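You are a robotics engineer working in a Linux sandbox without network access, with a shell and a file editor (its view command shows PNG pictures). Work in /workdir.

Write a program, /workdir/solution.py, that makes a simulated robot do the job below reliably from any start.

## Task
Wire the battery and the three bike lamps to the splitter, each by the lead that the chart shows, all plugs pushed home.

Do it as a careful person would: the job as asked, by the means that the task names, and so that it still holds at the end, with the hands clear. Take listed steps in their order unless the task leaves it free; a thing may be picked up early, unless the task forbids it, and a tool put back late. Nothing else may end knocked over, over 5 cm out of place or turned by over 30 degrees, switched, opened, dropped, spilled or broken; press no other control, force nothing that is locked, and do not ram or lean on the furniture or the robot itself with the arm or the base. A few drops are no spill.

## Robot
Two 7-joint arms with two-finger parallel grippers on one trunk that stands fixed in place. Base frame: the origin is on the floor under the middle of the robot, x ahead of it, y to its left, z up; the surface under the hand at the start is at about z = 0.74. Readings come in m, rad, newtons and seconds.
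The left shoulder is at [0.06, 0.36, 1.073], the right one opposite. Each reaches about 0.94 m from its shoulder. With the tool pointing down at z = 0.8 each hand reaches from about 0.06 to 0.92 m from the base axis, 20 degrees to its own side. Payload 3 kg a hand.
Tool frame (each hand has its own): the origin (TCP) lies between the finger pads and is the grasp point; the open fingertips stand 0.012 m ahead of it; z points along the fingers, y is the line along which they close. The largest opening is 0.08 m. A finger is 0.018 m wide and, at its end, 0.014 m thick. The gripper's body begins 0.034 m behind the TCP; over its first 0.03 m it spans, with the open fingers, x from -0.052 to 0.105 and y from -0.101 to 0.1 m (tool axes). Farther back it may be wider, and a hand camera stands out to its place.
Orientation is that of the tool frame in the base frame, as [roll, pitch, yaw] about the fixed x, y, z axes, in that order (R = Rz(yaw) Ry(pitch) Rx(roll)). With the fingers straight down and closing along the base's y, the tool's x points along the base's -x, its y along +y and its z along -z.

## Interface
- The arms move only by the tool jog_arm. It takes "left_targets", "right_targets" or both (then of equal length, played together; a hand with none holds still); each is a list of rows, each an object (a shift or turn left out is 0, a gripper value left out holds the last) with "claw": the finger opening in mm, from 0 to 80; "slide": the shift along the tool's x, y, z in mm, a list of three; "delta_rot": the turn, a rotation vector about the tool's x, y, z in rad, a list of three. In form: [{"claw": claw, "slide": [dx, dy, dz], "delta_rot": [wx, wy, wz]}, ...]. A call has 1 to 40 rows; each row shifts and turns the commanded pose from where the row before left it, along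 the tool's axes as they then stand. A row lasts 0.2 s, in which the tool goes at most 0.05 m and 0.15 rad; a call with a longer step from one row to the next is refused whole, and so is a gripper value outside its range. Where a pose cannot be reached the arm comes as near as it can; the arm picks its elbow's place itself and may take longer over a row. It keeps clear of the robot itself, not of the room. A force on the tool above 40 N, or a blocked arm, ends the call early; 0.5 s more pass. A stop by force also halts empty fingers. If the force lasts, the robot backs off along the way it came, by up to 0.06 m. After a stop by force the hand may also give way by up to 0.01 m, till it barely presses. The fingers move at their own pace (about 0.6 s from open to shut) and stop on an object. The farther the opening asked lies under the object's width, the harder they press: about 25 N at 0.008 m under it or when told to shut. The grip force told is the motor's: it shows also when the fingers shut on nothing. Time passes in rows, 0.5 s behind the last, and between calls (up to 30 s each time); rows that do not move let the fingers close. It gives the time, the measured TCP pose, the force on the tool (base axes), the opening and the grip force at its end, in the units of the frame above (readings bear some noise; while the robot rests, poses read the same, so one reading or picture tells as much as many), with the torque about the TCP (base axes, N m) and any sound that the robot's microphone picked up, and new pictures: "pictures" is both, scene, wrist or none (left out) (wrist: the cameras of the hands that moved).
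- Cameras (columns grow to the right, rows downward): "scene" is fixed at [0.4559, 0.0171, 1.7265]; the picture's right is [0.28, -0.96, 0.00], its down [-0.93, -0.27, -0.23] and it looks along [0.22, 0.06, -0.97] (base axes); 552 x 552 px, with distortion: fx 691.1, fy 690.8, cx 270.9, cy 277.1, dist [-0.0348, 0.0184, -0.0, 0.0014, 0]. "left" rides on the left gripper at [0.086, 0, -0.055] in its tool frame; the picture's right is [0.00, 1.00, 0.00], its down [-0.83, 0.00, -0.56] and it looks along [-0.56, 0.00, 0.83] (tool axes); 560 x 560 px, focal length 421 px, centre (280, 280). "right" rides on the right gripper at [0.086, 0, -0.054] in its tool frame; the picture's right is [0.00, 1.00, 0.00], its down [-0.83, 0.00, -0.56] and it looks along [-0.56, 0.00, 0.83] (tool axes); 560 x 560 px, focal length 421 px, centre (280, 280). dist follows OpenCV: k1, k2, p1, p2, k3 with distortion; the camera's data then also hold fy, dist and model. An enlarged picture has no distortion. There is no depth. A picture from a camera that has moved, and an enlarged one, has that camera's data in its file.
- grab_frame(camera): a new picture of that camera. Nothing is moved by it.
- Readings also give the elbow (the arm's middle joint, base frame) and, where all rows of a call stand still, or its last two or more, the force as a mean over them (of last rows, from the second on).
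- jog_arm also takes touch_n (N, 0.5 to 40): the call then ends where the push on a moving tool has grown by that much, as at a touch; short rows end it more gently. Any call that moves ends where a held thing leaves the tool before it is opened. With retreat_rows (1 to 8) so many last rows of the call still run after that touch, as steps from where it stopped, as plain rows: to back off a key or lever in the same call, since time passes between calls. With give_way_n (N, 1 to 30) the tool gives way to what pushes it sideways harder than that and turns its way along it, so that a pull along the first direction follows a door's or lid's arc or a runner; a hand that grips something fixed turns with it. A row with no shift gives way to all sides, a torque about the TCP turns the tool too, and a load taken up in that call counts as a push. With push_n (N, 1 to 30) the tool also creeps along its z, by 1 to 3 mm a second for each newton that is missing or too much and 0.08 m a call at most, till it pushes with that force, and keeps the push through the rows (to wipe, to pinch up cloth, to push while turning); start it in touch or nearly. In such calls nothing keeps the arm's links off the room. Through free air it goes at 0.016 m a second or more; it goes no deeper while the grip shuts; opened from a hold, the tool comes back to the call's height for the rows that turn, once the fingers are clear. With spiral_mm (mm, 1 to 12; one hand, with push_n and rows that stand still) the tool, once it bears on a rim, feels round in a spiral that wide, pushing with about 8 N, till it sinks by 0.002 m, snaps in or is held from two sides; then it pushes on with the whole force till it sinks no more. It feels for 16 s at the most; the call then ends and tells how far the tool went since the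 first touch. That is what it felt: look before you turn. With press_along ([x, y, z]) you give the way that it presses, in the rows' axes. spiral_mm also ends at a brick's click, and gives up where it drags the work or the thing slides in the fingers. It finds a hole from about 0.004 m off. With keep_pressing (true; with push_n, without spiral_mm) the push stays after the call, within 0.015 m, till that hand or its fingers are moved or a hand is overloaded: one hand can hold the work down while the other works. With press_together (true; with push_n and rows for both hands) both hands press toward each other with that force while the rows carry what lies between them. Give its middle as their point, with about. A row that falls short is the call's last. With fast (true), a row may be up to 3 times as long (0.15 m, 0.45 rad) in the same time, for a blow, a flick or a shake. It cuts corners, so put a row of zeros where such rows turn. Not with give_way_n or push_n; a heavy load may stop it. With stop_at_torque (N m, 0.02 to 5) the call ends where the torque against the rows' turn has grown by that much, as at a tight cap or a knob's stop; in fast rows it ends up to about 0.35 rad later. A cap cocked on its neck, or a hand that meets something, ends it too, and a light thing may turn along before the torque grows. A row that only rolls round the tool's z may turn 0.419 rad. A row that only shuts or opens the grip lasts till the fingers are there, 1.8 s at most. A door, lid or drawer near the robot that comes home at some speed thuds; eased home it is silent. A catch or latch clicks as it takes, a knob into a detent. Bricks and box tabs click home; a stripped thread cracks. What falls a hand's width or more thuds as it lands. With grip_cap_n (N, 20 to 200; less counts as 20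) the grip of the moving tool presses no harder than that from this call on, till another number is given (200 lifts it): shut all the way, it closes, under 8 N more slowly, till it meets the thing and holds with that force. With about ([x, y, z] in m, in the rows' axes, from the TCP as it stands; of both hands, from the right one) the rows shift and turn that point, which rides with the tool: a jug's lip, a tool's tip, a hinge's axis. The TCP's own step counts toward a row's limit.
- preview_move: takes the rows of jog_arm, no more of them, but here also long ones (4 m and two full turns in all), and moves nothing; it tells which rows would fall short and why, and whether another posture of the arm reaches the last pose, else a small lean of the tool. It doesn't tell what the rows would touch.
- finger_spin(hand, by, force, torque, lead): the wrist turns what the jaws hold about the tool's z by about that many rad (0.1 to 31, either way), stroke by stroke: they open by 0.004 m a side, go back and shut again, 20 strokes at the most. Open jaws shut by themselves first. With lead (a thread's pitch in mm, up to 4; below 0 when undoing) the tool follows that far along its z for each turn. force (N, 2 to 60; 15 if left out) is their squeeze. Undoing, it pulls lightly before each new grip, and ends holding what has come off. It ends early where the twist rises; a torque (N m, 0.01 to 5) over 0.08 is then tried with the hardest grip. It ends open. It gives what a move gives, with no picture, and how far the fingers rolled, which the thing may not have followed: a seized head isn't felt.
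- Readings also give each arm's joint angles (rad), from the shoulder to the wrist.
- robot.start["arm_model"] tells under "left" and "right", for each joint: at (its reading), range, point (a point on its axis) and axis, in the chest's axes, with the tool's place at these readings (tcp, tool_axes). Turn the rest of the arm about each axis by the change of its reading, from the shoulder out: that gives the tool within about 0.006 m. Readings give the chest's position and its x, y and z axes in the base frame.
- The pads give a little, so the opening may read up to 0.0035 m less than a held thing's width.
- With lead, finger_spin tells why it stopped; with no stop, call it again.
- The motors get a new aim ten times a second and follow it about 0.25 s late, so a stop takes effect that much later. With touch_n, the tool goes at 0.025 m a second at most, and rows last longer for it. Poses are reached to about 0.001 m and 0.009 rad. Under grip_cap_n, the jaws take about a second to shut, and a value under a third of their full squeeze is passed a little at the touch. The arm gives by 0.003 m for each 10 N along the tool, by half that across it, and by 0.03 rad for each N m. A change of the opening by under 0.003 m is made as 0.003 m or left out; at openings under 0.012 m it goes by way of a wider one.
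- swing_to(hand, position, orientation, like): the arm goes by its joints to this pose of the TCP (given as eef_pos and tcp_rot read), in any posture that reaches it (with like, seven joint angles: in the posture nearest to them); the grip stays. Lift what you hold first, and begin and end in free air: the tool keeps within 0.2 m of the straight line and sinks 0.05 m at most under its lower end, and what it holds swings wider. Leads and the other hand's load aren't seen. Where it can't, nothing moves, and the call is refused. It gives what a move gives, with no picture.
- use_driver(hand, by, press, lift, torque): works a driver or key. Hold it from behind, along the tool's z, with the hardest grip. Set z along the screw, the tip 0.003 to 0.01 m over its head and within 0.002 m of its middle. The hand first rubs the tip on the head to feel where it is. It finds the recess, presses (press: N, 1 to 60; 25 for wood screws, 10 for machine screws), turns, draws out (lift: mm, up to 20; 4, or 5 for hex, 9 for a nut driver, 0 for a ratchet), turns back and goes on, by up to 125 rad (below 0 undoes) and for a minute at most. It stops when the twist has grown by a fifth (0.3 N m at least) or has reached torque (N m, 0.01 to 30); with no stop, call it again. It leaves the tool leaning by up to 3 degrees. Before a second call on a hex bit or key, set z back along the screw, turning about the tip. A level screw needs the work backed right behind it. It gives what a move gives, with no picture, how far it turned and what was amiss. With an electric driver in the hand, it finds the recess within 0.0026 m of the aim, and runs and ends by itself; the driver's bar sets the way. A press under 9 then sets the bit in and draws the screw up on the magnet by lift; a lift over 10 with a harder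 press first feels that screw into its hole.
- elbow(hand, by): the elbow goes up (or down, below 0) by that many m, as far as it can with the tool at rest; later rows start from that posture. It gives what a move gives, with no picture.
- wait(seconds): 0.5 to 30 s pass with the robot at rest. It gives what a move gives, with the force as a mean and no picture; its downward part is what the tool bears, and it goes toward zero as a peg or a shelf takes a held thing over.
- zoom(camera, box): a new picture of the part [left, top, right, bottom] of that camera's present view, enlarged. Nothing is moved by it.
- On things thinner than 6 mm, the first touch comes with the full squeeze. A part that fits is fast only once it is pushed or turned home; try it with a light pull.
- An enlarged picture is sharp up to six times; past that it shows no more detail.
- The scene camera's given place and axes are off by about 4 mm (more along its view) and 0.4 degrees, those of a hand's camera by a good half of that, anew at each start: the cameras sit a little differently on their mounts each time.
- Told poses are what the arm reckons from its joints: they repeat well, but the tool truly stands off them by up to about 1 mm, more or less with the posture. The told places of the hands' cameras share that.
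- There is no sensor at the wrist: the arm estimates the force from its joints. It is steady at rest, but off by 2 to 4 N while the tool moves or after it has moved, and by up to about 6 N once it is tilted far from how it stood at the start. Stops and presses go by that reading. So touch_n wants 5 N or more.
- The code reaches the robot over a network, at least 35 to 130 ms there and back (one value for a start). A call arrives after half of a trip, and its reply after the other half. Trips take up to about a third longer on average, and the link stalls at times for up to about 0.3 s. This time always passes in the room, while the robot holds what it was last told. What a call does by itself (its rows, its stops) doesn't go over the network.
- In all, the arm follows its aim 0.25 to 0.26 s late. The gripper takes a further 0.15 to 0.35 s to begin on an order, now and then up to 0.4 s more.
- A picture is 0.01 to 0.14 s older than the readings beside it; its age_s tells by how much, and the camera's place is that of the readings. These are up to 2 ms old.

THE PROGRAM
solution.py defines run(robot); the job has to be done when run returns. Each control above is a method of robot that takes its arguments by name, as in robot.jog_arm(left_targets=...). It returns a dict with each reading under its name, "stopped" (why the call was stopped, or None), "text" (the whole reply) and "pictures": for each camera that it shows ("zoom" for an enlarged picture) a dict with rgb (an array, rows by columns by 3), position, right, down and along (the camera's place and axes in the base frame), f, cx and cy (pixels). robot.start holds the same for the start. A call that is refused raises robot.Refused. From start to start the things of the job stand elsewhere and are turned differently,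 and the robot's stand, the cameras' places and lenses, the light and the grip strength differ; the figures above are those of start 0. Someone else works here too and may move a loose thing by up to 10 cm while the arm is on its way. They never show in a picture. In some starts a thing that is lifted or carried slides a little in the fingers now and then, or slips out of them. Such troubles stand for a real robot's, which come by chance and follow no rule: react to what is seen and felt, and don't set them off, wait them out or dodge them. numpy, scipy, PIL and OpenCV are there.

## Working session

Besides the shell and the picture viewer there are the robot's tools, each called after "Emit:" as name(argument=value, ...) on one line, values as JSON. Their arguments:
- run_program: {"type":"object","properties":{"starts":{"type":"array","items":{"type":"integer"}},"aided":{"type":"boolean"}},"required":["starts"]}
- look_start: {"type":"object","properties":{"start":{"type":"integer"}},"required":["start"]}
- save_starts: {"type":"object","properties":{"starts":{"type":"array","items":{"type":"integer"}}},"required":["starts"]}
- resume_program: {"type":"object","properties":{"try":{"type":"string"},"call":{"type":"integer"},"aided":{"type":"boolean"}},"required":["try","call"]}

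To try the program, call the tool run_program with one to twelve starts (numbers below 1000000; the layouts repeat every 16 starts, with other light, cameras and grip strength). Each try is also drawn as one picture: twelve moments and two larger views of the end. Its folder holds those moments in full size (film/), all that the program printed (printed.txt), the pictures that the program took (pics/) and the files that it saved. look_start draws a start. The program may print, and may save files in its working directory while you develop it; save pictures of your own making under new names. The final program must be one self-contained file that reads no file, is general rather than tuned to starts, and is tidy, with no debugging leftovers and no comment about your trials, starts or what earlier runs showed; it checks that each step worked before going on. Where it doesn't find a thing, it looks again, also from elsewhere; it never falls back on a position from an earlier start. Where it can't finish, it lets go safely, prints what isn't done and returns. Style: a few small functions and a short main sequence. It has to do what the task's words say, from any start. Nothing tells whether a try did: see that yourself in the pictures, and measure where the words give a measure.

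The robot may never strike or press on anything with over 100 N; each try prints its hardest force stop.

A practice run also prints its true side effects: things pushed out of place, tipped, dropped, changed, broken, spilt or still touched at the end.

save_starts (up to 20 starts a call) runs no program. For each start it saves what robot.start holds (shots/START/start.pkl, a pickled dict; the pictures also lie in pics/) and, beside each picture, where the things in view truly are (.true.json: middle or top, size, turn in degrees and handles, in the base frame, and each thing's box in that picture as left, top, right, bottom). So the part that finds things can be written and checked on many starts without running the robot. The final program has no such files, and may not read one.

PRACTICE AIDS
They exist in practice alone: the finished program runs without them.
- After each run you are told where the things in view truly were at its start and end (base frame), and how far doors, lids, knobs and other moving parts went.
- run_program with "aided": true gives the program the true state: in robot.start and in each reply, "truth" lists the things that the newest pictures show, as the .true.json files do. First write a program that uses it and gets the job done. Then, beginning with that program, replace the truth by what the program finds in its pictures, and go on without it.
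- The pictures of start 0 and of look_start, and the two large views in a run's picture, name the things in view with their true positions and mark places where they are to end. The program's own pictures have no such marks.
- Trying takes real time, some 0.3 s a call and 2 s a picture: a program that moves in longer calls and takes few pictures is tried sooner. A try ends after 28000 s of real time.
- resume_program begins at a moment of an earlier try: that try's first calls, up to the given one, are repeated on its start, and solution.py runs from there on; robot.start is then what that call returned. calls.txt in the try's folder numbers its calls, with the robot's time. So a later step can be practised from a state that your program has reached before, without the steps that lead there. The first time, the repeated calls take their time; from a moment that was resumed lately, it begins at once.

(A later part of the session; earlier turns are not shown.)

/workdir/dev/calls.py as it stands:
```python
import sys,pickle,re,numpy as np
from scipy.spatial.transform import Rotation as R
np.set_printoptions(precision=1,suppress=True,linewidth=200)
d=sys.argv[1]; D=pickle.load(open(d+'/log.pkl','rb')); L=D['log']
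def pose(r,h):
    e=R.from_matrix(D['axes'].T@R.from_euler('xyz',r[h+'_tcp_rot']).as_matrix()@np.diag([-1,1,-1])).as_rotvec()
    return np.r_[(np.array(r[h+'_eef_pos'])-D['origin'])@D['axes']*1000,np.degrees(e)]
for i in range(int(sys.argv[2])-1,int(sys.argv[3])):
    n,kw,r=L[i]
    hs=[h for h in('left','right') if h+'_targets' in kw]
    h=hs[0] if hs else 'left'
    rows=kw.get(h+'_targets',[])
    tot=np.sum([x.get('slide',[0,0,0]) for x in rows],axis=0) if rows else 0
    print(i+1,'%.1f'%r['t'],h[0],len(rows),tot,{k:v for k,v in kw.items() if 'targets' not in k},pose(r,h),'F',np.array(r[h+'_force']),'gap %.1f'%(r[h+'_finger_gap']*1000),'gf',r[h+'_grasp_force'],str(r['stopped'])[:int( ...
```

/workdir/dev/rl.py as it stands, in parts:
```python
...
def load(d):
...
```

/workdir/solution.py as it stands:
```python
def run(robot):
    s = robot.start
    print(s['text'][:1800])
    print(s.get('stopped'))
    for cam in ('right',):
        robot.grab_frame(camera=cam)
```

Emit:
resume_program(try="027_start67", call=143)

```text
start 67: the program ran to its end; ended at 350 s after 1 calls; force stops 0; side effects: ls blue lead b is still touched; picture: runs/030_start67/film.png
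truly, at the start (base frame, m): blue lead middle [0.586, -0.015, 0.743]; blue plug middle [0.592, 0.187, 0.746], turned -2.0 degrees; blue plug middle [0.578, -0.217, 0.746], turned 178.0 degrees; red lead middle [0.548, 0.081, 0.744]; red plug middle [0.572, 0.281, 0.746], turned -1.0 degrees; red plug middle [0.526, -0.12, 0.746], turned 177.0 degrees; white lead middle [0.473, -0.035, 0.743]; white plug middle [0.508, 0.163, 0.746], turned -10.0 degrees; white plug middle [0.438, -0.234, 0.746], turned 170.0 degrees; yellow lead middle [0.551, 0.077, 0.743]; yellow plug middle [0.513, 0.274, 0.746], turned 1.0 degrees; yellow plug middle [0.595, -0.12, 0.747], turned -172.0 degrees; wiring chart middle [0.806, 0.037, 0.873], turned -94.0 degrees; pedal platform middle [0.627, 0.46, 0.81], turned -90.0 degrees; spindle nut middle [0.544, 0.49, 0.763], turned -90.0 degrees
truly, at the end (base frame, m): blue lead middle [0.492, -0.055, 0.766]; blue plug middle [0.599, -0.027, 0.782], turned -90.0 degrees; blue plug middle [0.594, -0.103, 0.784], turned -96.0 degrees; red lead middle [0.436, 0.053, 0.743]; red plug middle [0.417, 0.252, 0.747], turned 7.0 degrees; red plug middle [0.413, -0.144, 0.747], turned 162.0 degrees; white lead middle [0.402, 0.007, 0.743]; white plug middle [0.381, 0.205, 0.747], turned 10.0 degrees; white plug middle [0.391, -0.194, 0.747], turned 175.0 degrees; yellow lead middle [0.459, 0.006, 0.743]; yellow plug middle [0.457, 0.207, 0.747], turned 0.0 degrees; wiring chart middle [0.806, 0.037, 0.873], turned -94.0 degrees; spindle nut middle [0.544, 0.49, 0.763], turned -90.0 degrees; pedal platform middle [0.627, 0.46, 0.81], turned -90.0 degrees
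t: 350.0
left_eef_pos: [0.394, 0.5303, 1.0408]
left_tcp_rot: [3.141, 0.004, 3.135]
left_force: [0.2, -0.1, -0.7]
left_mean force: [0.5, -0.41, -0.51]
left_ft_torque: [-0.05, 0.06, -0.01]
left_finger_gap: 0.0195
left_grasp_force: 0.1
left_joint angles: [0.204, -0.623, -0.646, 2.637, -0.414, 1.061, -0.141]
left_elbow: [-0.0578, 0.435, 1.368]
right_eef_pos: [0.5939, -0.1036, 0.7923]
right_tcp_rot: [-3.137, -0.022, -3.126]
right_force: [-3.1, -1.7, -2.3]
right_mean force: [-9.86, -2.04, -1.46]
right_ft_torque: [0.2, -0.2, 0.1]
right_finger_gap: 0.0117
right_grasp_force: 32.8
right_joint angles: [0.565, 0.59, -0.115, 2.023, 0.133, 0.559, 0.34]
right_elbow: [0.2711, -0.237, 1.29]
right joints allow a turn about the tool's z of: [2.269, -4.712]
the right tool went since the first touch: [0.0033, -0.0004, 0.003]
chest position: [-0.0001, 0.0001, 1.0731]
chest axes: [[1.0, 0.0, 0.0001], [0.0, 1.0, 0.0], [-0.0001, 0.0, 1.0]]
stopped in row 3 (right hand): it sank and bears again, or is held from two sides; the commanded pose is now the measured one
stopped in row 3 (right hand): it sank and bears again, or is held from two sides; the commanded pose is now the measured one
```

Emit:
resume_program(try="027_start67", call=144)

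```text
start 67: the program ran to its end; ended at 360 s after 1 calls; force stops 0; side effects: ls blue lead b is still touched; picture: runs/031_start67/film.png
truly, at the start (base frame, m): blue lead middle [0.586, -0.015, 0.743]; blue plug middle [0.592, 0.187, 0.746], turned -2.0 degrees; blue plug middle [0.578, -0.217, 0.746], turned 178.0 degrees; red lead middle [0.548, 0.081, 0.744]; red plug middle [0.572, 0.281, 0.746], turned -1.0 degrees; red plug middle [0.526, -0.12, 0.746], turned 177.0 degrees; white lead middle [0.473, -0.035, 0.743]; white plug middle [0.508, 0.163, 0.746], turned -10.0 degrees; white plug middle [0.438, -0.234, 0.746], turned 170.0 degrees; yellow lead middle [0.551, 0.077, 0.743]; yellow plug middle [0.513, 0.274, 0.746], turned 1.0 degrees; yellow plug middle [0.595, -0.12, 0.747], turned -172.0 degrees; wiring chart middle [0.806, 0.037, 0.873], turned -94.0 degrees; pedal platform middle [0.627, 0.46, 0.81], turned -90.0 degrees; spindle nut middle [0.544, 0.49, 0.763], turned -90.0 degrees
truly, at the end (base frame, m): blue lead middle [0.492, -0.055, 0.765]; blue plug middle [0.599, -0.027, 0.782], turned -90.0 degrees; blue plug middle [0.595, -0.103, 0.784], turned -96.0 degrees; red lead middle [0.436, 0.053, 0.743]; red plug middle [0.417, 0.252, 0.747], turned 7.0 degrees; red plug middle [0.413, -0.144, 0.747], turned 162.0 degrees; white lead middle [0.402, 0.007, 0.743]; white plug middle [0.381, 0.205, 0.747], turned 10.0 degrees; white plug middle [0.391, -0.194, 0.747], turned 175.0 degrees; yellow lead middle [0.459, 0.006, 0.743]; yellow plug middle [0.457, 0.207, 0.747], turned 0.0 degrees; wiring chart middle [0.806, 0.037, 0.873], turned -94.0 degrees; spindle nut middle [0.544, 0.49, 0.763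], turned -90.0 degrees; pedal platform middle [0.627, 0.46, 0.81], turned -90.0 degrees
t: 359.5
left_eef_pos: [0.3942, 0.5302, 1.0408]
left_tcp_rot: [3.141, 0.004, 3.135]
left_force: [0.5, -0.3, -0.4]
left_mean force: [0.31, -0.1, -0.98]
left_ft_torque: [0.01, 0.14, 0.07]
left_finger_gap: 0.0195
left_grasp_force: 0.1
left_joint angles: [0.204, -0.623, -0.646, 2.637, -0.414, 1.061, -0.141]
left_elbow: [-0.0578, 0.435, 1.368]
right_eef_pos: [0.601, -0.1032, 0.792]
right_tcp_rot: [-3.13, -0.096, 3.142]
right_force: [-3.0, -0.5, -1.5]
right_mean force: [-12.81, -2.43, -1.02]
right_ft_torque: [0.0, -0.23, 0.17]
right_finger_gap: 0.0117
right_grasp_force: 32.8
right_joint angles: [0.539, 0.623, -0.101, 1.939, 0.143, 0.677, 0.337]
right_elbow: [0.2801, -0.238, 1.282]
right joints allow a turn about the tool's z of: [2.269, -4.712]
the right tool went since the first touch: [0.0071, 0.0004, -0.0003]
chest position: [0.0, 0.0001, 1.0731]
chest axes: [[1.0, 0.0, 0.0], [0.0, 1.0, 0.0], [0.0, 0.0, 1.0]]
stopped in row 3 (right hand): it sank and bears again, or is held from two sides; the commanded pose is now the measured one
stopped in row 3 (right hand): it sank and bears again, or is held from two sides; the commanded pose is now the measured one
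```

```bash
cd /workdir; cp dev/final_v2.py solution.py; for d in runs/0*; do if [ -f $d/printed.txt ]; then n=$(grep -c 'pushed' $d/printed.txt); f=$(grep 'pushed' $d/printed.txt | grep -c False); [ $n -gt 0 ] && echo $d $n $f; fi; done | tr '\n' ';'; echo; grep -h -B2 -A4 'pushed.*False' runs/01[1-9]*/printed.txt runs/02*/printed.txt | cut -c1-200 | head -80
```

```text
runs/010_start4 1 0;runs/010_start6 1 0;
```

```bash
cd /workdir; grep -h 'pushed' runs/014*/printed.txt | cut -c1-130 | head -70; cat dev/e_ins.py | head -80
```

```text
def run(robot):
    arms = Arms(robot)
    find_board(arms)
    table = survey(arms)
    name = 'helmet lamp'
    move = cheapest(arms, [m for c in CHART for m in plug_grips(arms, table, plug_in, table.plugs[c][0], socket(name))])
    note('move', move)
    hand = move.hand
    ready = np.r_[move.goal + pick_plug(arms, move) - (PLUG_HALF + PIN + 0.003, 0, 0), 0, 0]
    for cap in (40, 60, 200, 50):
        arms.grip(hand, 0.02)
        arms.grip(hand, 0, grip_cap_n=cap)
        arms.jog({hand: [{}] * 3})
        note('cap', cap, arms.reply[hand + '_grasp_force'], arms.gap(hand), arms.reply['t'])
    start, back = arms.pose(hand), np.array([0.018, 0, 0, 0, 0])
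    arms.move({hand: [at_height(start, 0.1), ready + (-0.03, 0, 0.05, 0, 0), ready - back]}, step=0.025, look=True)
    offset, score = fit_rings(arms.view(hand), np.zeros(4), [SOCKETS[name]], (0, 0.3, 0.3, 0))
    note('ring', name, offset[1:3] * 1000, score)
    ready[:3] += offset[:3]
    for tilt, dy, dz in ((0, 0, 0), (0.05, 0, 0), (0, 0, -1), (0.025, 1, -1), (-0.03, 0, 0)):
        p = ready + (0, dy / 1000, dz / 1000 - 0.015 * tilt, 0, tilt)
        arms.move({hand: [p]}, step=0.01)
        arms.jog({hand: [{}] * 3})
        f0 = np.array(arms.reply[hand + '_force'])
        ax = tool_axes(0, tilt)
        prof = []
        for k in range(20):
            d = np.array([4.0 if k == 0 else 1.0, 0, 0]) @ ax
            st = arms.jog({hand: [{'slide': d.tolist()}, {}, {}]})
            f = np.array(arms.reply[hand + '_force']) - f0
            e = (arms.pose(hand) - p) * 1000
            snap = 'snap' in arms.reply['text']
            prof.append(f"{e[0]:.1f}:{-f[0]:.0f}/{f[1]:.0f}/{f[2]:.0f}" + ('S' if snap else '') + ('!' if st else ''))
            if snap or st or -f[0] > 30: break
        note('trial', tilt, dy, dz, ' '.join(prof), 'end', e)
        arms.jog({hand: [{'slide': (np.array([-2.0, 0, 0]) @ ax).tolist()}] * 12})
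        arms.move({hand: [ready - back]}, step=0.01)
        robot.zoom(camera=hand, box=[190, 310, 370, 520])
    recover(arms)
```

```bash
cd /workdir; ls runs/014_start53; cat dev/dbg.py; grep -h 'pushed' runs/014*/notes.txt | cut -c1-130 | head -70
```

```text
calls.txt
film
film.png
log.pkl
map00.png
map01.png
map02.png
map03.png
map04.png
map05.png
map06.png
map07.png
map08.png
map09.png
map10.png
map11.png
map12.png
map13.png
map14.png
map15.png
map16.png
map17.png
map18.png
map19.png
map20.png
notes.txt
pics
printed.txt
solution.py

# ---- development wrapper
import pickle as _pickle, traceback as _tb
np.set_printoptions(precision=4, suppress=True, linewidth=200)
_S = {'t': 0, 'n': 0, 'k': 0}
_LOG = []
def _p(p): return f"{p.colour[0]}({p.at[0]*1000:.0f},{p.at[1]*1000:.0f}," + ('?)' if p.heading is None else f"{(np.degrees(p.heading)+180)%360-180:.0f})")
def note(*words):
    if words[0] == 'cover' and (words[3] > 0.85 if words[2] else words[3] < 0.3): return
    if words[0] == 'move':
        m = words[1]
        words = ('move', m.skill.__name__, m.hand[0].upper(), f"c={m.cost:.2f}", _p(m.plug), f"at({m.pose[0]*1000:.0f},{m.pose[1]*1000:.0f},{np.degrees(m.pose[3]):.0f}) to({m.goal[0]*1000:.0f},{m.goal[1]*1000:.0f})")
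    words = [f"{w:.4f}" if isinstance(w, (float, np.floating)) else np.round(w, 1) if isinstance(w, np.ndarray) and words[0] != 'board' else w for w in words]
    if words[0] == 'table':
        t = words[1]
        im = np.full(t.clutter.shape + (3,), (60, 100, 60), np.uint8); im[t.clutter] = (20, 20, 20)
        for c, v in (('red', (0, 0, 255)), ('yellow', (0, 230, 255)), ('blue', (255, 120, 0)), ('white', (255, 255, 255))): im[t.paint[c]] = v
        for ps in t.plugs.values():
            for p in ps:
                a = ((p.at - GRID[0, 0])[:2] * 1000)[::-1]; b = a + (30 * direction(p.heading)[1::-1] if p.heading is not None else 9)
                cv2.line(im, tuple(map(int, a)), tuple(map(int, b)), (255, 0, 255), 1)
        im = im[::-1, ::-1].copy()[:300, 100:840]
        cv2.imwrite(f"map{_S['k']:02d}.png", im)
        words = ('map', _S['k'], ' '.join(_p(p) for ps in t.plugs.values() for p in ps))
        _S['k'] += 1
    with open('notes.txt', 'a') as f: print(f"[{_S['t']:.0f}s #{_S['n']}]", *words, file=f)
class _Spy:
    def __init__(self, robot): self._r = robot; self.start = robot.start; self.Refused = robot.Refused
    def __getattr__(self, name):
        def call(**kw):
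            r = getattr(self._r, name)(**kw)
            _S['n'] += 1; _S['t'] = r.get('t', _S['t'])
            _LOG.append((name, kw, {k: (v if k != 'pictures' else {c: {a: b for a, b in p.items() if a != 'rgb'} for c, p in (v or {}).items()}) for k, v in r.items()}))
            return r
        return call
_run, _init = run, Arms.__init__
def _keep(self, robot): _init(self, robot); _S['arms'] = self
Arms.__init__ = _keep
def run(robot):
    try: _run(_Spy(robot))
    except Exception: note(_tb.format_exc()); print('CRASH', _tb.format_exc()[-300:])
    a = _S['arms']
    _pickle.dump({'log': _LOG, 'origin': a.origin, 'axes': a.axes, 'shift': a.shift, 'table_colour': a.table_colour}, open('log.pkl', 'wb'))
[291s #111] pushed 24 [ 12.7  -0.2  -0.2  -4.8 -21. ] True it sank and bears again, or is held from
[321s #121] pushed 24 [ 12.6   0.1  -0.4  23.7 -29.7] True  it sank and bears again, or is held fro
[351s #131] pushed 24 [ 12.8   0.2   0.   -0.9 -40.8] True it sank and bears again, or is held from
[376s #141] pushed 24 [ 12.6   0.1  -0.1  -0.8 -26.6] True it sank and bears again, or is held from
[401s #151] pushed 24 [ 12.1   0.2  -0.2  -6.8 -20.8] True it sank and bears again, or is held from
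[424s #161] pushed 24 [ 13.    0.4  -0.6   2.5 -17. ] True  it sank and bears again, or is held fro
[449s #171] pushed 24 [ 12.8  -0.4   0.1   0.8 -23. ] True it sank and bears again, or is held from
[472s #181] pushed 24 [ 12.2   0.1  -0.1  -4.7 -19.8] True it sank and bears again, or is held from
[274s #104] pushed 24 [ 14.1  -0.1  -0.1  -0.7 -21.9] True it sank and bears again, or is held from
[299s #114] pushed 24 [ 13.1  -0.2  -0.7   7.7 -14.6] True  it sank and bears again, or is held fro
[323s #124] pushed 24 [ 13.8   0.3   0.1  -0.5 -21.4] True it sank and bears again, or is held from
[353s #134] pushed 24 [ 13.9  -0.2   0.2   9.3 -36.5] True it sank and bears again, or is held from
[379s #144] pushed 24 [ 13.7  -0.1   0.1  -4.7 -23. ] True it sank and bears again, or is held from
[402s #154] pushed 24 [ 13.8  -0.1  -0.9   1.8 -20.7] True  it sank and bears again, or is held fro
[426s #164] pushed 24 [ 12.9   0.    0.4  -0.6 -17. ] True it sank and bears again, or is held from
[449s #174] pushed 24 [ 13.7   0.    0.   -4.6 -22.5] True it sank and bears again, or is held from
[499s #199] pushed 24 [ 12.7  -0.1  -1.1   0.3 -22.5] True  it sank and bears again, or is held fro
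[521s #209] pushed 24 [ 12.8  -0.2  -1.1   3.6 -16.9] True  it sank and bears again, or is held fro
[546s #219] pushed 24 [ 12.2   0.1  -1.1   7.5 -24.6] True  it sank and bears again, or is held fro
[573s #230] pushed 24 [ 13.3   0.1  -0.6  -8.7 -24.7] True it sank and bears again, or is held from
[599s #240] pushed 24 [ 13.7   0.1  -0.2  -0.1 -28. ] True it sank and bears again, or is held from
[622s #250] pushed 24 [ 12.6   0.3  -0.1  -2.  -18. ] True it sank and bears again, or is held from
[647s #260] pushed 24 [ 12.    0.1  -0.4   3.4 -23.7] True  it sank and bears again, or is held fro
[671s #270] pushed 24 [ 13.2   0.3  -0.6   5.6 -26.2] True  it sank and bears again, or is held fro
[288s #109] pushed 24 [ 14.2  -0.8  -1.3  -1.1 -24.3] True it sank and bears again, or is held from
[311s #120] pushed 24 [ 11.8  -0.2  -0.3   4.4 -48.8] True  it sank and bears again, or is held fro
[338s #130] pushed 24 [ 13.8   0.   -1.3  -2.8 -27. ] True it sank and bears again, or is held from
[361s #140] pushed 24 [ 13.8   0.2  -1.2  -2.8 -32.4] True it sank and bears again, or is held from
[386s #150] pushed 24 [ 15.   -0.3  -1.6  -3.2 -39.2] True it sank and bears again, or is held from
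[411s #160] pushed 24 [ 14.1  -0.9  -0.6  -9.9 -40.4] True it sank and bears again, or is held from
[436s #170] pushed 24 [ 13.2   0.6  -0.8  -0.1 -30.9] True it sank and bears again, or is held from
[459s #180] pushed 24 [ 13.3  -0.5  -1.8   4.5 -29.2] True  it sank and bears again, or is held fro
[244s #96] pushed 24 [ 13.8  -0.1  -0.4  -1.  -38.4] True  it sank and bears again, or is held fro
[274s #106] pushed 24 [ 13.9  -0.6  -0.   25.2 -37.3] True  it sank and bears again, or is held fro
[299s #116] pushed 24 [ 13.2  -0.1  -0.5  -1.1 -17.8] True  it sank and bears again, or is held fro
[322s #126] pushed 24 [ 13.1  -0.3  -0.2  -3.5 -26.1] True it sank and bears again, or is held from
[354s #136] pushed 24 [ 14.3  -0.5  -0.7  16.  -34.7] True  it sank and bears again, or is held fro
[378s #146] pushed 24 [ 13.4  -0.4  -0.6   4.  -24.9] True  it sank and bears again, or is held fro
[402s #156] pushed 24 [ 12.9  -0.2  -0.6   5.8 -34.1] True  it sank and bears again, or is held fro
[426s #166] pushed 24 [ 12.6  -0.1  -0.5  -3.4 -28.5] True it sank and bears again, or is held from
[260s #99] pushed 24 [ 15.1   0.2  -0.8   0.8 -34.1] True it sank and bears again, or is held from
[287s #109] pushed 24 [ 14.9  -0.1  -1.1  12.  -28.2] True  it sank and bears again, or is held fro
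[326s #119] pushed 24 [  9.8   0.4  -1.5  -9.3 -16.7] False 
[334s #120] pushed 30 [17.7 -0.  -1.6 17.  34.3] True it sank and bears again, or is held from
[358s #130] pushed 24 [ 14.9   0.5  -0.3  -6.3 -29.9] True it sank and bears again, or is held from
[383s #140] pushed 24 [ 13.8   0.1  -0.4  -6.3 -21.6] True it sank and bears again, or is held from
[406s #150] pushed 24 [ 14.8  -0.5  -0.9   1.2 -30.5] True  it sank and bears again, or is held fro
[432s #160] pushed 24 [ 14.8   0.2  -0.7   2.7 -21.6] True it sank and bears again, or is held from
[461s #170] pushed 24 [ 15.1  -0.3  -0.7  20.9 -43.1] True it sank and bears again, or is held from
[238s #90] pushed 24 [ 13.    0.4   0.2  -4.7 -12.2] True it sank and bears again, or is held from
[277s #101] pushed 24 [ 8.8 -0.3  0.3  8.4 -6.5] False 
[285s #102] pushed 30 [ 13.4  -0.    1.4  10.5 -46.5] True  it sank and bears again, or is held fro
[314s #112] pushed 24 [  9.2  -0.2   2.8   3.2 -41.3] False  it sank and bears again, or is held fro
[322s #113] pushed 30 [  9.7   0.1   2.7  -5.3 -44.3] False  it sank and bears again, or is held fro
[357s #126] pushed 24 [ 14.2  -0.5   0.3  19.6 -29.8] True  it sank and bears again, or is held fro
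[380s #136] pushed 24 [ 14.9   0.2   0.3  -3.2 -17.1] True it sank and bears again, or is held from
[405s #146] pushed 24 [ 13.1  -0.1   0.7  -1.3 -16.3] True it sank and bears again, or is held from
[433s #156] pushed 24 [ 14.2   0.9  -0.1 -27.8 -22.2] True it sank and bears again, or is held from
[457s #166] pushed 24 [ 14.5  -0.1  -0.5  -1.2 -14.5] True  it sank and bears again, or is held fro
[479s #176] pushed 24 [ 12.   -0.2  -0.    3.7 -18.4] True  it sank and bears again, or is held fro
[307s #113] pushed 24 [ 11.8  -0.   -0.5  -0.2 -36.5] True  it sank and bears again, or is held fro
[332s #123] pushed 24 [ 13.5  -0.2  -1.4   4.1 -29.2] True  it sank and bears again, or is held fro
[357s #133] pushed 24 [ 13.    0.2  -1.2  -1.  -39.3] True  it sank and bears again, or is held fro
[380s #143] pushed 24 [ 14.6  -0.2  -1.5   4.3 -29. ] True  it sank and bears again, or is held fro
[404s #153] pushed 24 [ 12.4   0.1  -1.1   9.5 -27. ] True  it sank and bears again, or is held fro
[427s #163] pushed 24 [ 12.9   0.5  -0.7  -3.1 -28.3] True it sank and bears again, or is held from
[452s #173] pushed 24 [ 12.1   0.   -1.2   0.5 -28.7] True  it sank and bears again, or is held fro
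[476s #183] pushed 24 [ 12.5   0.1  -0.6  -0.8 -34.2] True it sank and bears again, or is held from
```

```bash
cd /workdir; python dev/calls.py runs/014_start54 99 126 50; python dev/calls.py runs/014_start53 117 121 50; grep -A14 '#101' runs/014_start54/notes.txt | cut -c1-160 | head -40; python - <<'EOF'
import pickle,re,glob
for d in sorted(glob.glob('runs/014*')):
    D=pickle.load(open(d+'/log.pkl','rb')); out=[]; t=0
    for n,kw,r in D['log']:
        if 'spiral_mm' in kw:
            m=re.search(r'first touch: (.*)',r['text']); out.append(f"{r['t']-t:.1f}s "+(m.group(1) if m else '-').replace('0.00','.').replace(' ',''))
        t=r['t']
    print(d[-7:],' '.join(out))
EOF
```

```text
99 258.2 r 16 [-70.9  47.3 -33.2] {'pictures': 'wrist'} [ -45.7 -132.9   50.6   -0.2    0.    -0.4] F [0.6 1.3 1. ] gap 11.5 gf 40.9 None 
100 259.3 r 2 [-16.5   0.8  -1.4] {'pictures': 'none'} [ -28.4 -132.9   51.3    0.3   -0.9    0. ] F [-0.3  1.8  0.4] gap 11.5 gf 40.9 None 
101 276.8 r 3 [0 0 0] {'push_n': 24, 'spiral_mm': 6, 'press_along': [-0.999879903761033, 0.0, 0.015497679014206888]} [ -20.4 -132.4   52.4   -1.6   -0.5    0.5] F [-9.6 -0.5  2.9] gap 11.5 gf 41.3 None 
102 284.9 r 3 [0 0 0] {'push_n': 30, 'spiral_mm': 6, 'press_along': [-0.999879903761033, 0.0, 0.015497679014206888]} [ -15.8 -132.1   53.5   -1.5    1.8    0.6] F [-1.6  1.   0.9] gap 11.5 gf 41.3 stopped in row 3 (right hand): it sank and bears a SNAP
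103 286.1 r 1 [0 0 0] {} [ -15.8 -132.1   53.6   -1.5    1.8    0.6] F [0.2 1.3 1. ] gap 19.5 gf 0.1 None 
104 287.0 r 2 [  1.7  -0.7 -56.3] {'pictures': 'none'} [ -15.6 -132.6  108.9   -0.     1.9    0.4] F [-0.8  0.  -0.2] gap 19.5 gf 0.1 None 
105 289.4 l 9 [ -95.7 -320.3    5. ] {'pictures': 'wrist'} [-125.7  179.8  284.7    0.1   14.9    0.2] F [-1.6  1.3  1.4] gap 19.5 gf 0.1 None 
106 293.7 l 14 [ 94.7 320.4  -1.6] {'pictures': 'wrist'} [-218.7  500.5  299.5    0.2   -0.2   -0.2] F [-2.1  1.7  0.8] gap 19.5 gf 0.1 None 
107 294.9 r 2 [-0.7  0.  38.5] {'pictures': 'none'} [-153.7 -224.9   26.4   -0.2   -0.3  -90.3] F [0.2 1.4 0.3] gap 19.5 gf 0.2 None 
108 297.8 r 12 [ 0.1  0.1 12.4] {'touch_n': 6} [-152.9 -225.1   13.9    0.2    0.1  -90.4] F [0.2 1.3 0.3] gap 19.5 gf 0.1 None 
109 299.0 r 1 [0 0 0] {'pictures': 'wrist'} [-152.9 -224.8   14.1    0.2    0.1  -90.4] F [0.  1.4 0.8] gap 11.5 gf 41.2 None 
110 304.4 r 23 [  1.5 234.1 -35.8] {'pictures': 'wrist'} [-46.4  19.6  49.8  -0.    0.2   0.1] F [-0.6  0.6  0.5] gap 11.5 gf 40.7 None 
111 305.4 r 2 [-19.4   0.1  -0.1] {'pictures': 'none'} [-26.   18.9  49.8  -0.    0.3   0.1] F [-0.7  1.2 -1. ] gap 11.5 gf 41.5 None 
112 314.1 r 3 [0 0 0] {'push_n': 24, 'spiral_mm': 6, 'press_along': [-0.9999704479031238, 0.0, -0.007687868392866182]} [-17.8  19.6  52.7  -0.6   2.8   0.2] F [-0.7  2.3  0.7] gap 11.5 gf 40.8 stopped in row 3 (right hand): it sank and bears a 
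113 322.1 r 3 [0 0 0] {'push_n': 30, 'spiral_mm': 6, 'press_along': [-0.9999704479031238, 0.0, -0.007687868392866182]} [-17.2  19.9  52.6  -1.3   3.   -0.3] F [-1.2  1.2  0.7] gap 11.5 gf 41.4 stopped in row 3 (right hand): it sank and bears a 
114 323.9 r 6 [27.7 -0.1  1.4] {'pictures': 'none'} [-44.3  20.   52.9  -0.3   3.   -0.3] F [0.2 0.3 1.1] gap 11.5 gf 40.6 None 
115 326.0 r 8 [104.2  -0.5  30.5] {'pictures': 'none'} [-150.2   20.3   26.9    0.2    3.1   -0.3] F [0.7 0.8 0. ] gap 11.5 gf 40.9 None 
116 329.0 r 12 [-0.9 -0.3 11.9] {'touch_n': 6} [-150.5   19.9   16.     0.2    2.9   -0.3] F [0.8 0.7 3.2] gap 11.5 gf 41.3 None 
117 330.4 r 1 [0 0 0] {} [-150.    20.3   14.9    0.2    2.9   -0.3] F [0.6 1.1 0.6] gap 19.5 gf 0.1 None 
118 331.6 r 3 [  4.8   0.1 -94.9] {'pictures': 'none'} [-149.8   19.8  109.5   -0.2    2.9   -0.3] F [0.5 1.3 0.2] gap 19.5 gf 0.1 None 
119 333.9 l 9 [ -94.7 -320.3    3.7] {'pictures': 'wrist'} [-125.5  179.3  285.2    0.3   14.9    0.2] F [-1.   2.6  0.5] gap 19.5 gf 0.2 None 
120 337.2 l 9 [ 95.  320.8  -0.9] {'pictures': 'wrist'} [-219.9  500.6  298.5   -0.6   -0.     0. ] F [1.  0.5 0.7] gap 19.5 gf 0.1 None 
121 338.4 r 2 [-2.3 -0.4 38. ] {'pictures': 'none'} [-148.8   15.4   26.6   -0.3    0.1    9.1] F [0.6 0.5 0.6] gap 19.5 gf 0.0 None 
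122 341.6 r 13 [ 0.8  0.1 12.6] {'touch_n': 6} [-150.    15.    14.5    0.2    0.1    9.1] F [1.  1.9 1.3] gap 19.5 gf 0.0 None 
123 342.7 r 1 [0 0 0] {'pictures': 'wrist'} [-150.    15.    14.6    0.2   -0.4    9.1] F [0.7 2.1 1.4] gap 11.5 gf 41.6 None 
124 345.7 r 12 [-105.6    0.3  -35.3] {'pictures': 'wrist'} [-45.3  19.5  49.1  -0.3   0.1   0.2] F [0.2 0.5 1. ] gap 11.5 gf 41.4 None 
125 346.7 r 2 [-17.7   0.2  -0.8] {'pictures': 'none'} [-26.5  19.8  50.1   0.2  -1.9   0.2] F [-0.7  0.4  0.2] gap 11.5 gf 41.2 None 
126 356.8 r 3 [0 0 0] {'push_n': 24, 'spiral_mm': 6, 'press_along': [-0.9993247544921066, 0.0, 0.036742823235173014]} [-13.4  19.3  50.3  -0.5  -0.4   1.1] F [-0.9  0.4  0.4] gap 11.5 gf 41.4 stopped in row 3 (right hand): it sank and bears a SNAP
117 307.1 l 21 [-19.1 199.4 -37.1] {'pictures': 'wrist'} [-44.4  18.7  50.    0.    0.1   0.1] F [-0.4 -1.8 -2.4] gap 11.8 gf 26.8 None 
118 308.2 l 2 [-17.4   0.2   1. ] {'pictures': 'none'} [-28.   18.9  47.7   0.1   0.4   0.1] F [-0.8  0.2 -2.4] gap 11.8 gf 26.7 None 
119 325.9 l 3 [0 0 0] {'push_n': 24, 'spiral_mm': 6, 'press_along': [-0.9999801340164199, 0.0, -0.006303298541436354]} [-17.2  19.3  47.5   0.1   1.3  -0.5] F [ -4.6  -3.8 -10.2] gap 11.8 gf 26.9 None 
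120 333.9 l 3 [0 0 0] {'push_n': 30, 'spiral_mm': 6, 'press_along': [-0.9999801340164199, 0.0, -0.006303298541436354]} [-9.3 18.9 47.4  0.1 -1.6  1. ] F [-2.4  1.  -0.8] gap 11.8 gf 27.8 stopped in row 3 (left hand): it sank and bears ag SNAP
121 335.4 l 1 [0 0 0] {} [-9.4 18.8 47.   0.1 -1.6  1. ] F [ 0.  -0.2 -0.2] gap 20.0 gf 0.0 None 
[277s #101] pushed 24 [ 8.8 -0.3  0.3  8.4 -6.5] False 
[285s #102] pushed 30 [ 13.4  -0.    1.4  10.5 -46.5] True  it sank and bears again, or is held fro
[289s #105] map 13 r(-153,-225,-90) r(-153,179,91) y(-192,-178,-94) y(-192,226,90) w(-226,-226,-90) w(-226,178,99)
[289s #105] move plug_in R c=-0.04 r(-153,-225,-90) at(-153,-223,-90) to(0,19)
[294s #106] hover [-0.6 -1.4] -0.7075 0.9383
[298s #108] above -0.0001
[299s #109] gap 0.0115
[304s #110] expected [-2.1 -0.   7.6]
[304s #110] ring IN [0.8 0.4] 0.5580 held [-2.   0.   7.2] -0.4405
[314s #112] pushed 24 [  9.2  -0.2   2.8   3.2 -41.3] False  it sank and bears again, or is held fro
[322s #113] pushed 30 [  9.7   0.1   2.7  -5.3 -44.3] False  it sank and bears again, or is held fro
[324s #114] trouble the red plug did not go into IN
[334s #119] map 14 r(-150,15,9) r(-151,193,32) y(-192,-178,-95) y(-192,226,91) w(-226,-226,-89) w(-226,178,97)
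[334s #119] move plug_in R c=0.03 r(-150,15,9) at(-152,15,9) to(0,19)
[337s #120] hover [2.4 0.4] 0.4160 0.9100
start48 4.6s [.7,.01,.03] 10.5s [.71,-.02,.05] 10.5s [.76,-.01,.07] 5.1s [.75,0.0,.05] 4.9s [.75,0.0,.05] 4.4s [.74,.02,.03] 5.1s [.74,0.0,.03] 4.9s [.7,.01,.03]
start49 4.5s [.69,.01,.01] 4.1s [.7,0.0,.03] 4.3s [.71,0.0,.03] 11.2s [.72,-.02,.05] 3.8s [.8,0.0,.03] 5.0s [.71,-.02,.03] 4.1s [.73,-.02,.03] 4.5s [.75,.01,.04]
start50 4.2s [.71,.01,.04] 4.2s [.73,-.02,.02] 4.1s [.72,.01,.02] 4.0s [.74,-.01,.02] 4.9s [.73,-.01,.03] 4.2s [.7,0.0,.02] 4.0s [.74,.01,.04] 4.3s [.7,-.01,.02]
start51 4.5s [.78,0.0,-.02] 4.7s [.89,.01,-.01] 4.2s [.77,-.01,-.06] 4.0s [.83,.01,-.03] 4.1s [.85,0.0,-.05] 4.2s [.84,0.0,-.03] 4.2s [.82,0.0,0.0] 4.0s [.77,0.0,-.02]
start52 4.3s [.86,.02,-.01] 10.2s [.79,-.02,.05] 3.8s [.79,0.0,.01] 4.2s [.79,-.01,.01] 10.5s [.85,-.02,.03] 5.1s [.78,.01,.01] 4.6s [.76,-.01,.01] 4.7s [.74,0.0,0.0]
start53 5.0s [.84,.01,0.0] 5.1s [.87,-.01,-.06] 17.7s [.42,.02,-.03] 8.0s [.78,-.05,-.04] 4.6s [.87,0.0,.01] 4.5s [.78,.02,0.0] 4.4s [.88,0.0,.01] 5.1s [.8,0.0,-.04] 10.9s [.86,-.03,0.0]
start54 4.3s [.72,.01,.02] 17.5s [.39,.01,.06] 8.1s [.46,.01,.11] 8.7s [.32,0.0,.3] 8.0s [.05,.03,-.01] 10.1s [.72,-.02,.06] 4.6s [.71,0.0,.03] 3.9s [.76,0.0,.04] 9.4s [.76,.05,.05] 4.2s [.74,.02,.01] 4.2s [.7,-.01,.04]
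start55 4.2s [.77,.01,.02] 4.2s [.8,-.02,-.03] 4.2s [.8,0.0,-.03] 3.7s [.93,-.02,-.03] 3.6s [.88,-.01,-.01] 4.6s [.77,0.0,.02] 4.0s [.8,-.01,.01] 4.2s [.76,-.03,.01]
```

```bash
cd /workdir; grep -h 'trial' runs/*/notes.txt runs/*/printed.txt | cut -c1-260 | head -30; cat dev/seat.py
```

```text
[35s #21] trial 0 0 0 3.1:2/-2/1 4.0:3/-2/1 4.4:4/-2/1 4.8:5/-3/2 5.0:8/-4/4 6.3:8/-3/3 6.4:9/-3/4 7.2:11/-4/4 7.5:12/-4/4 7.9:14/-3/5 11.5:8/-3/3S end [11.5 -0.   0.1  3.3 -3. ]
[53s #36] trial 0.0250 0 0 3.0:2/1/0 4.1:5/-0/-0 4.6:6/-1/2 4.8:7/-1/2 6.1:9/-2/2 7.0:12/-1/3 7.2:13/-1/4 7.5:14/-1/4 7.9:15/-2/4 11.3:7/-1/3S end [ 11.3   0.2   0.6  -3.  -11. ]
[72s #51] trial -0.0250 0 0 3.2:2/1/0 4.0:3/0/0 4.5:4/0/1 5.2:5/-0/1 6.1:6/-0/2 6.6:9/-0/3 7.0:11/0/3 7.2:12/0/3 8.1:14/-0/4 10.8:7/-1/2S end [10.8 -0.1  0.3 -2.9 -3. ]
[93s #69] trial 0.0500 0 0 3.5:4/-2/4 4.1:5/-3/4 4.9:7/-2/4 5.0:9/-2/5 5.9:7/-2/3 5.9:7/-2/3 6.6:10/-2/3 7.2:13/-3/5 7.4:14/-3/6 7.7:17/-2/6 9.9:14/-2/5 10.0:16/-2/6 11.7:13/-1/5S end [ 11.7  -0.   -0.5  -1.7 -13. ]
[112s #85] trial 0 0 1 3.0:0/3/0 4.2:3/1/2 4.6:4/0/2 5.4:5/1/2 5.5:7/0/3 6.8:8/0/3 6.8:8/0/3 7.3:10/-1/3 7.9:12/1/4 8.4:14/0/5 11.6:8/1/2S end [11.6  0.1 -0.7 -0.7 -9. ]
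[137s #106] trial 0 0 -1 3.1:3/-3/2 3.9:3/-2/1 4.4:4/-2/1 5.0:5/-2/1 5.7:8/-4/2 5.8:10/-4/3 6.8:8/-2/2 7.5:11/-4/4 8.0:13/-5/3 8.4:15/-4/5 8.5:16/-4/4 9.4:17/-4/4 10.1:18/-4/5 10.2:19/-4/4 11.0:20/-5/4 11.7:20/-5/4 end [ 11.7  -0.   -1.8   2.3 -19. ]
[163s #127] trial 0.0250 0 1 3.8:-1/0/-2 5.0:-1/1/-1 6.1:-2/1/-1 6.1:3/2/-0 6.1:6/2/1 7.3:5/1/-2 7.3:4/1/-2 8.1:5/2/-5 8.7:5/1/-4 10.0:7/3/-4 10.2:8/3/-6 10.7:10/1/-5 11.1:12/2/-3 11.2:13/2/-3 11.6:16/1/-2 11.7:18/1/-2 end [ 11.7  -0.   -2.9  -3.8 -13. ]
[187s #147] trial 0.0250 0 -1 4.4:0/-1/0 4.9:-0/-0/0 6.3:1/-0/-1 7.0:3/-1/-1 7.9:3/-1/-1 8.3:4/-1/-1 9.0:4/-1/-1 10.0:5/-1/-1 10.2:7/0/-0 10.4:8/-2/0 10.7:10/-1/0 11.6:13/-2/1 11.9:14/-2/2 11.9:15/-2/2 15.7:9/-2/0S end [15.7 -0.1 -0.5  2.2 -1. ]
[211s #167] trial 0.0250 1 0 3.8:1/-2/-0 4.6:-0/-0/0 5.1:0/-1/0 6.5:-1/-1/-1 7.1:0/-4/-2 7.9:4/-4/-1 8.4:5/-5/-0 8.7:5/-5/-0 9.4:7/-4/0 10.4:7/-4/1 10.8:10/-5/2 11.1:10/-5/2 11.6:13/-4/2 11.8:15/-6/2 15.4:8/-6/0S end [15.4 -0.7 -1.  -4.9 -8. ]
[236s #187] trial 0 0 0 3.9:0/1/-0 4.8:-1/1/-0 5.6:-1/1/0 6.6:-1/4/-7 7.5:2/1/-1 8.1:3/0/-2 8.5:3/1/-2 9.3:5/1/-2 9.6:6/1/-1 11.1:8/0/-2 11.1:8/0/-2 11.6:9/-0/-1 11.8:10/-0/-1 12.6:12/-2/1 15.2:7/-1/-0S end [15.2 -0.  -1.  -1.8 -5. ]
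[39s #24] trial 0 0 0 3.7:1/1/-1 4.0:2/1/-1 4.7:2/0/-0 5.6:5/0/0 5.9:6/0/1 5.9:7/0/1 7.4:8/0/1 7.9:12/0/2 7.9:13/-0/2 8.2:15/0/3 8.5:18/-0/4 8.9:20/0/5 11.3:17/1/2 12.9:14/2/2S end [ 12.9  -0.5  -1.    6.8 -10. ]
[64s #45] trial 0.0250 0 0 3.7:1/2/-0 4.7:1/1/-1 5.1:3/-1/-1 5.3:4/-0/-1 6.1:5/-0/-1 6.4:8/-2/0 6.5:8/-1/0 7.4:9/-0/0 7.9:13/-2/2 8.4:16/-1/3 8.5:16/-1/3 8.8:19/-1/5 8.9:20/-1/5 9.2:23/-2/6 10.4:24/-0/5 10.9:24/-1/4 end [ 10.9  -0.3  -1.2   2.5 -13. ]
[87s #64] trial -0.0250 0 0 3.6:1/1/-0 4.9:-1/1/-1 5.6:-1/2/-1 6.7:-0/3/-0 6.8:0/4/-1 7.9:2/4/1 8.3:4/4/-0 8.8:6/4/2 9.9:7/2/1 9.9:7/2/1 10.4:10/2/2 10.9:12/2/2 11.2:14/2/3 14.6:8/4/1S end [14.6 -0.4 -0.6 -2.4  0. ]
[112s #85] trial 0.0500 0 0 4.1:1/-2/-1 4.8:1/-2/-2 5.3:1/-2/-1 6.4:2/-3/-3 6.9:3/-3/-2 7.5:4/-2/-3 7.9:4/-2/-2 8.8:6/-2/-2 9.2:9/-2/-0 9.3:10/-2/-0 9.7:12/-3/1 9.8:13/-3/1 10.2:17/-3/2 10.6:19/-3/3 10.7:20/-3/3 11.6:20/-3/2 end [ 11.6  -0.3  -1.1   2.9 -12. ]
[137s #106] trial 0 0 1 3.4:-1/-2/1 4.2:-1/-2/0 5.6:-1/-2/1 6.6:-1/-2/1 7.2:1/-1/0 7.7:3/-3/0 8.4:4/-3/1 8.5:4/-3/1 9.5:6/-4/2 10.4:6/-3/3 10.8:7/-4/4 11.2:8/-3/3 11.7:9/-3/4 12.5:12/-3/5 12.7:13/-3/5 16.1:7/-3/1S end [16.1 -0.1 -1.  -5.4 -5. ]
[160s #126] trial 0 0 -1 4.0:-0/-1/0 4.5:0/1/-1 6.0:-1/1/-2 6.9:-2/1/-1 7.8:-0/-0/-0 7.8:-0/-0/-0 9.0:2/0/-0 9.0:2/0/-0 9.7:5/0/0 11.0:5/0/1 11.0:5/0/1 11.7:8/-0/2 12.2:9/1/3 12.2:10/0/4 16.1:5/0/1S end [16.1 -0.1  0.5 -2.4 -2. ]
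[185s #147] trial 0.0250 0 1 4.1:-0/0/0 5.1:1/-1/-1 6.4:-0/-1/-0 7.2:0/0/-1 7.7:0/0/-1 8.1:1/-1/-2 8.5:4/-2/-4 9.5:5/-2/-4 10.0:7/-3/-3 10.1:8/-3/-3 11.2:9/-2/-3 11.6:10/-1/-2 12.1:12/-3/-2 12.6:14/-2/-2 12.7:16/-2/-1 16.7:6/-3/-3S end [16.7 -0.1 -0.7  2.8 -6.
[210s #168] trial 0.0250 0 -1 3.4:0/1/-2 4.9:-0/1/-2 5.6:-1/2/-2 7.0:-2/1/-1 7.0:-1/-0/-1 7.7:3/-1/1 8.4:3/-0/1 9.1:4/-1/2 10.1:5/-0/3 10.1:8/-1/4 11.5:8/-2/3 11.5:8/-2/3 12.0:11/-2/3 12.2:13/-2/4 12.5:15/-1/4 13.1:18/-2/6 end [13.1 -0.3  0.4  2.8 -9. ]
[235s #189] trial 0.0250 1 0 3.7:-0/1/-0 4.4:0/0/1 5.8:1/-1/2 6.7:1/-1/1 7.3:2/-3/0 7.9:1/-3/-0 8.8:4/-4/0 9.2:5/-4/1 9.5:6/-4/1 10.2:8/-5/2 11.2:7/-4/1 11.7:9/-3/1 12.3:11/-3/2 12.4:12/-3/2 12.9:16/-3/3 13.1:17/-3/4 end [13.1 -1.3 -0.5 -0.5 -9. ]
[260s #210] trial 0 0 0 3.9:1/2/-0 5.4:1/2/-1 6.7:2/2/-1 7.0:2/2/-1 8.3:2/1/-1 8.9:4/0/0 9.3:4/0/0 9.4:4/0/-1 10.4:7/1/2 10.6:9/0/3 11.7:8/1/3 12.1:10/0/4 12.2:11/1/4 12.9:14/-0/5 13.2:15/-0/5 16.6:9/1/3S end [ 16.6  -0.4  -0.4   1.6 -12. ]
[50s #32] trial 0 0 0 3.4:4/2/3 3.8:6/1/4 4.5:8/1/5 4.8:10/1/6 6.1:10/1/6 6.6:9/1/5 6.8:13/0/8 6.9:14/0/8 7.6:15/-1/8 11.5:10/-0/4S end [11.5  0.1  0.1  4.7 -4. ]
[72s #50] trial 0.0500 0 0 3.3:4/-0/-0 4.0:6/-0/1 4.4:7/-0/1 4.5:8/-0/2 5.8:6/-1/1 6.3:9/-2/2 6.3:10/-2/3 6.6:12/-2/4 6.9:13/-2/4 7.2:15/-2/5 10.0:14/-2/4 10.1:14/-1/4 11.5:12/-1/2S end [ 11.5  -0.1  -0.4   6.6 -12. ]
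[102s #75] trial 0 0 -1 3.7:2/-1/1 4.5:4/-2/2 4.7:5/-2/2 5.1:5/-1/3 5.4:8/-3/4 6.5:7/-1/4 7.0:9/-2/4 7.0:12/-3/5 7.3:14/-4/5 7.6:16/-3/4 7.9:17/-4/4 8.7:18/-3/4 9.2:19/-4/2 9.6:20/-4/3 10.6:21/-3/2 11.3:21/-3/2 11.5:22/-2/2 13.5:22/-2/1 13.5:24/-2/2 15.2:22/-2
[132s #100] trial 0.0250 1 -1 3.9:1/1/-2 5.3:1/0/-2 6.1:0/1/-1 6.7:1/1/-0 8.1:1/-0/-2 9.4:1/0/-2 9.4:1/0/-2 10.8:1/1/-0 11.0:3/-2/-3 11.2:4/-1/-4 12.3:5/-1/-4 13.1:7/-2/-5 13.2:9/-1/-5 14.6:10/-3/-4 14.8:12/-3/-4 15.3:13/-2/-3 15.7:15/-4/-1 16.0:18/-3/-1 16.1:
[162s #125] trial -0.0300 0 0 4.0:-1/1/0 4.6:0/2/0 6.2:0/1/0 7.7:1/0/1 7.7:1/-0/1 9.0:1/1/0 9.7:1/1/-0 11.2:-0/0/-1 11.6:1/1/-2 12.2:3/-0/-2 12.7:4/-1/-1 13.4:5/1/-1 13.6:6/1/-0 14.6:7/-1/0 15.2:10/0/1 15.4:11/0/2 15.6:16/-1/3 15.6:16/-1/3 15.7:21/-2/4 15.7:23

def _where(arms, hand, label, y):
    arms.jog({hand: [{}] * 2}, pictures='wrist')
    near = [t for t in arms.reply.get('truth') or [] if 'plug' in t['name'] and abs(t['centre'][1] - y) < 0.01 and t['centre'][2] > 0.77]
    note(label, arms.pose(hand) * 1000, 'F', np.array(arms.reply[hand + '_force']), [(t['centre'], t['yaw'], t['tilt']) for t in near])
def _press(arms, hand, y):
    p0 = arms.pose(hand)
    stop = arms.jog({hand: arms.rows(hand, [p0 + (0.014, 0, 0, 0, 0)], 0.0007)}, touch_n=24)
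    note('press', (arms.pose(hand) - p0) * 1000, str(stop)[26:110], arms.reply.get('heard'), np.array(arms.reply[hand + '_force']))
    _where(arms, hand, 'pressed', y)
def _run(robot):
    arms = Arms(robot); arms.origin = np.array(ORIGIN)
    low = [h for h in SIDE if arms.pose(h)[2] < 0.1]
    if low:
        hand = low[0]; ready = arms.pose(hand); y = ready[1] + ORIGIN[1]
        arms.jog({hand: [{}] * 3}, push_n=24, spiral_mm=6, press_along=tool_axes(*ready[3:])[0].tolist())
        note(arms.reply['stopped'], arms.reply.get('heard'), arms.pose(hand) * 1000)
        _where(arms, hand, 'pushed', y)
        for k in range(3):
            arms.grip(hand, 0.018); arms.grip(hand, 0)
            _where(arms, hand, 'regrip', y); _press(arms, hand, y)
        let_go(arms, hand); _where(arms, hand, 'end', y)
        return
    for name in NAMES:
        hand = min(SIDE, key=lambda hand: arms.stretch(hand, socket(name))); y = SOCKETS[name] + ORIGIN[1]
        pose = np.r_[socket(name) + (-0.015, 0, 0.007), 0, 0]
        hover(arms, Move(0, None, hand, pose, None, None), PLUG_RADIUS); pinch(arms, hand, pose, PLUG_RADIUS)
        _where(arms, hand, 'grip ' + name, y); _press(arms, hand, y)
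        arms.grip(hand, 0.018); arms.grip(hand, 0); _press(arms, hand, y)
        let_go(arms, hand); _where(arms, hand, 'end', y)
```

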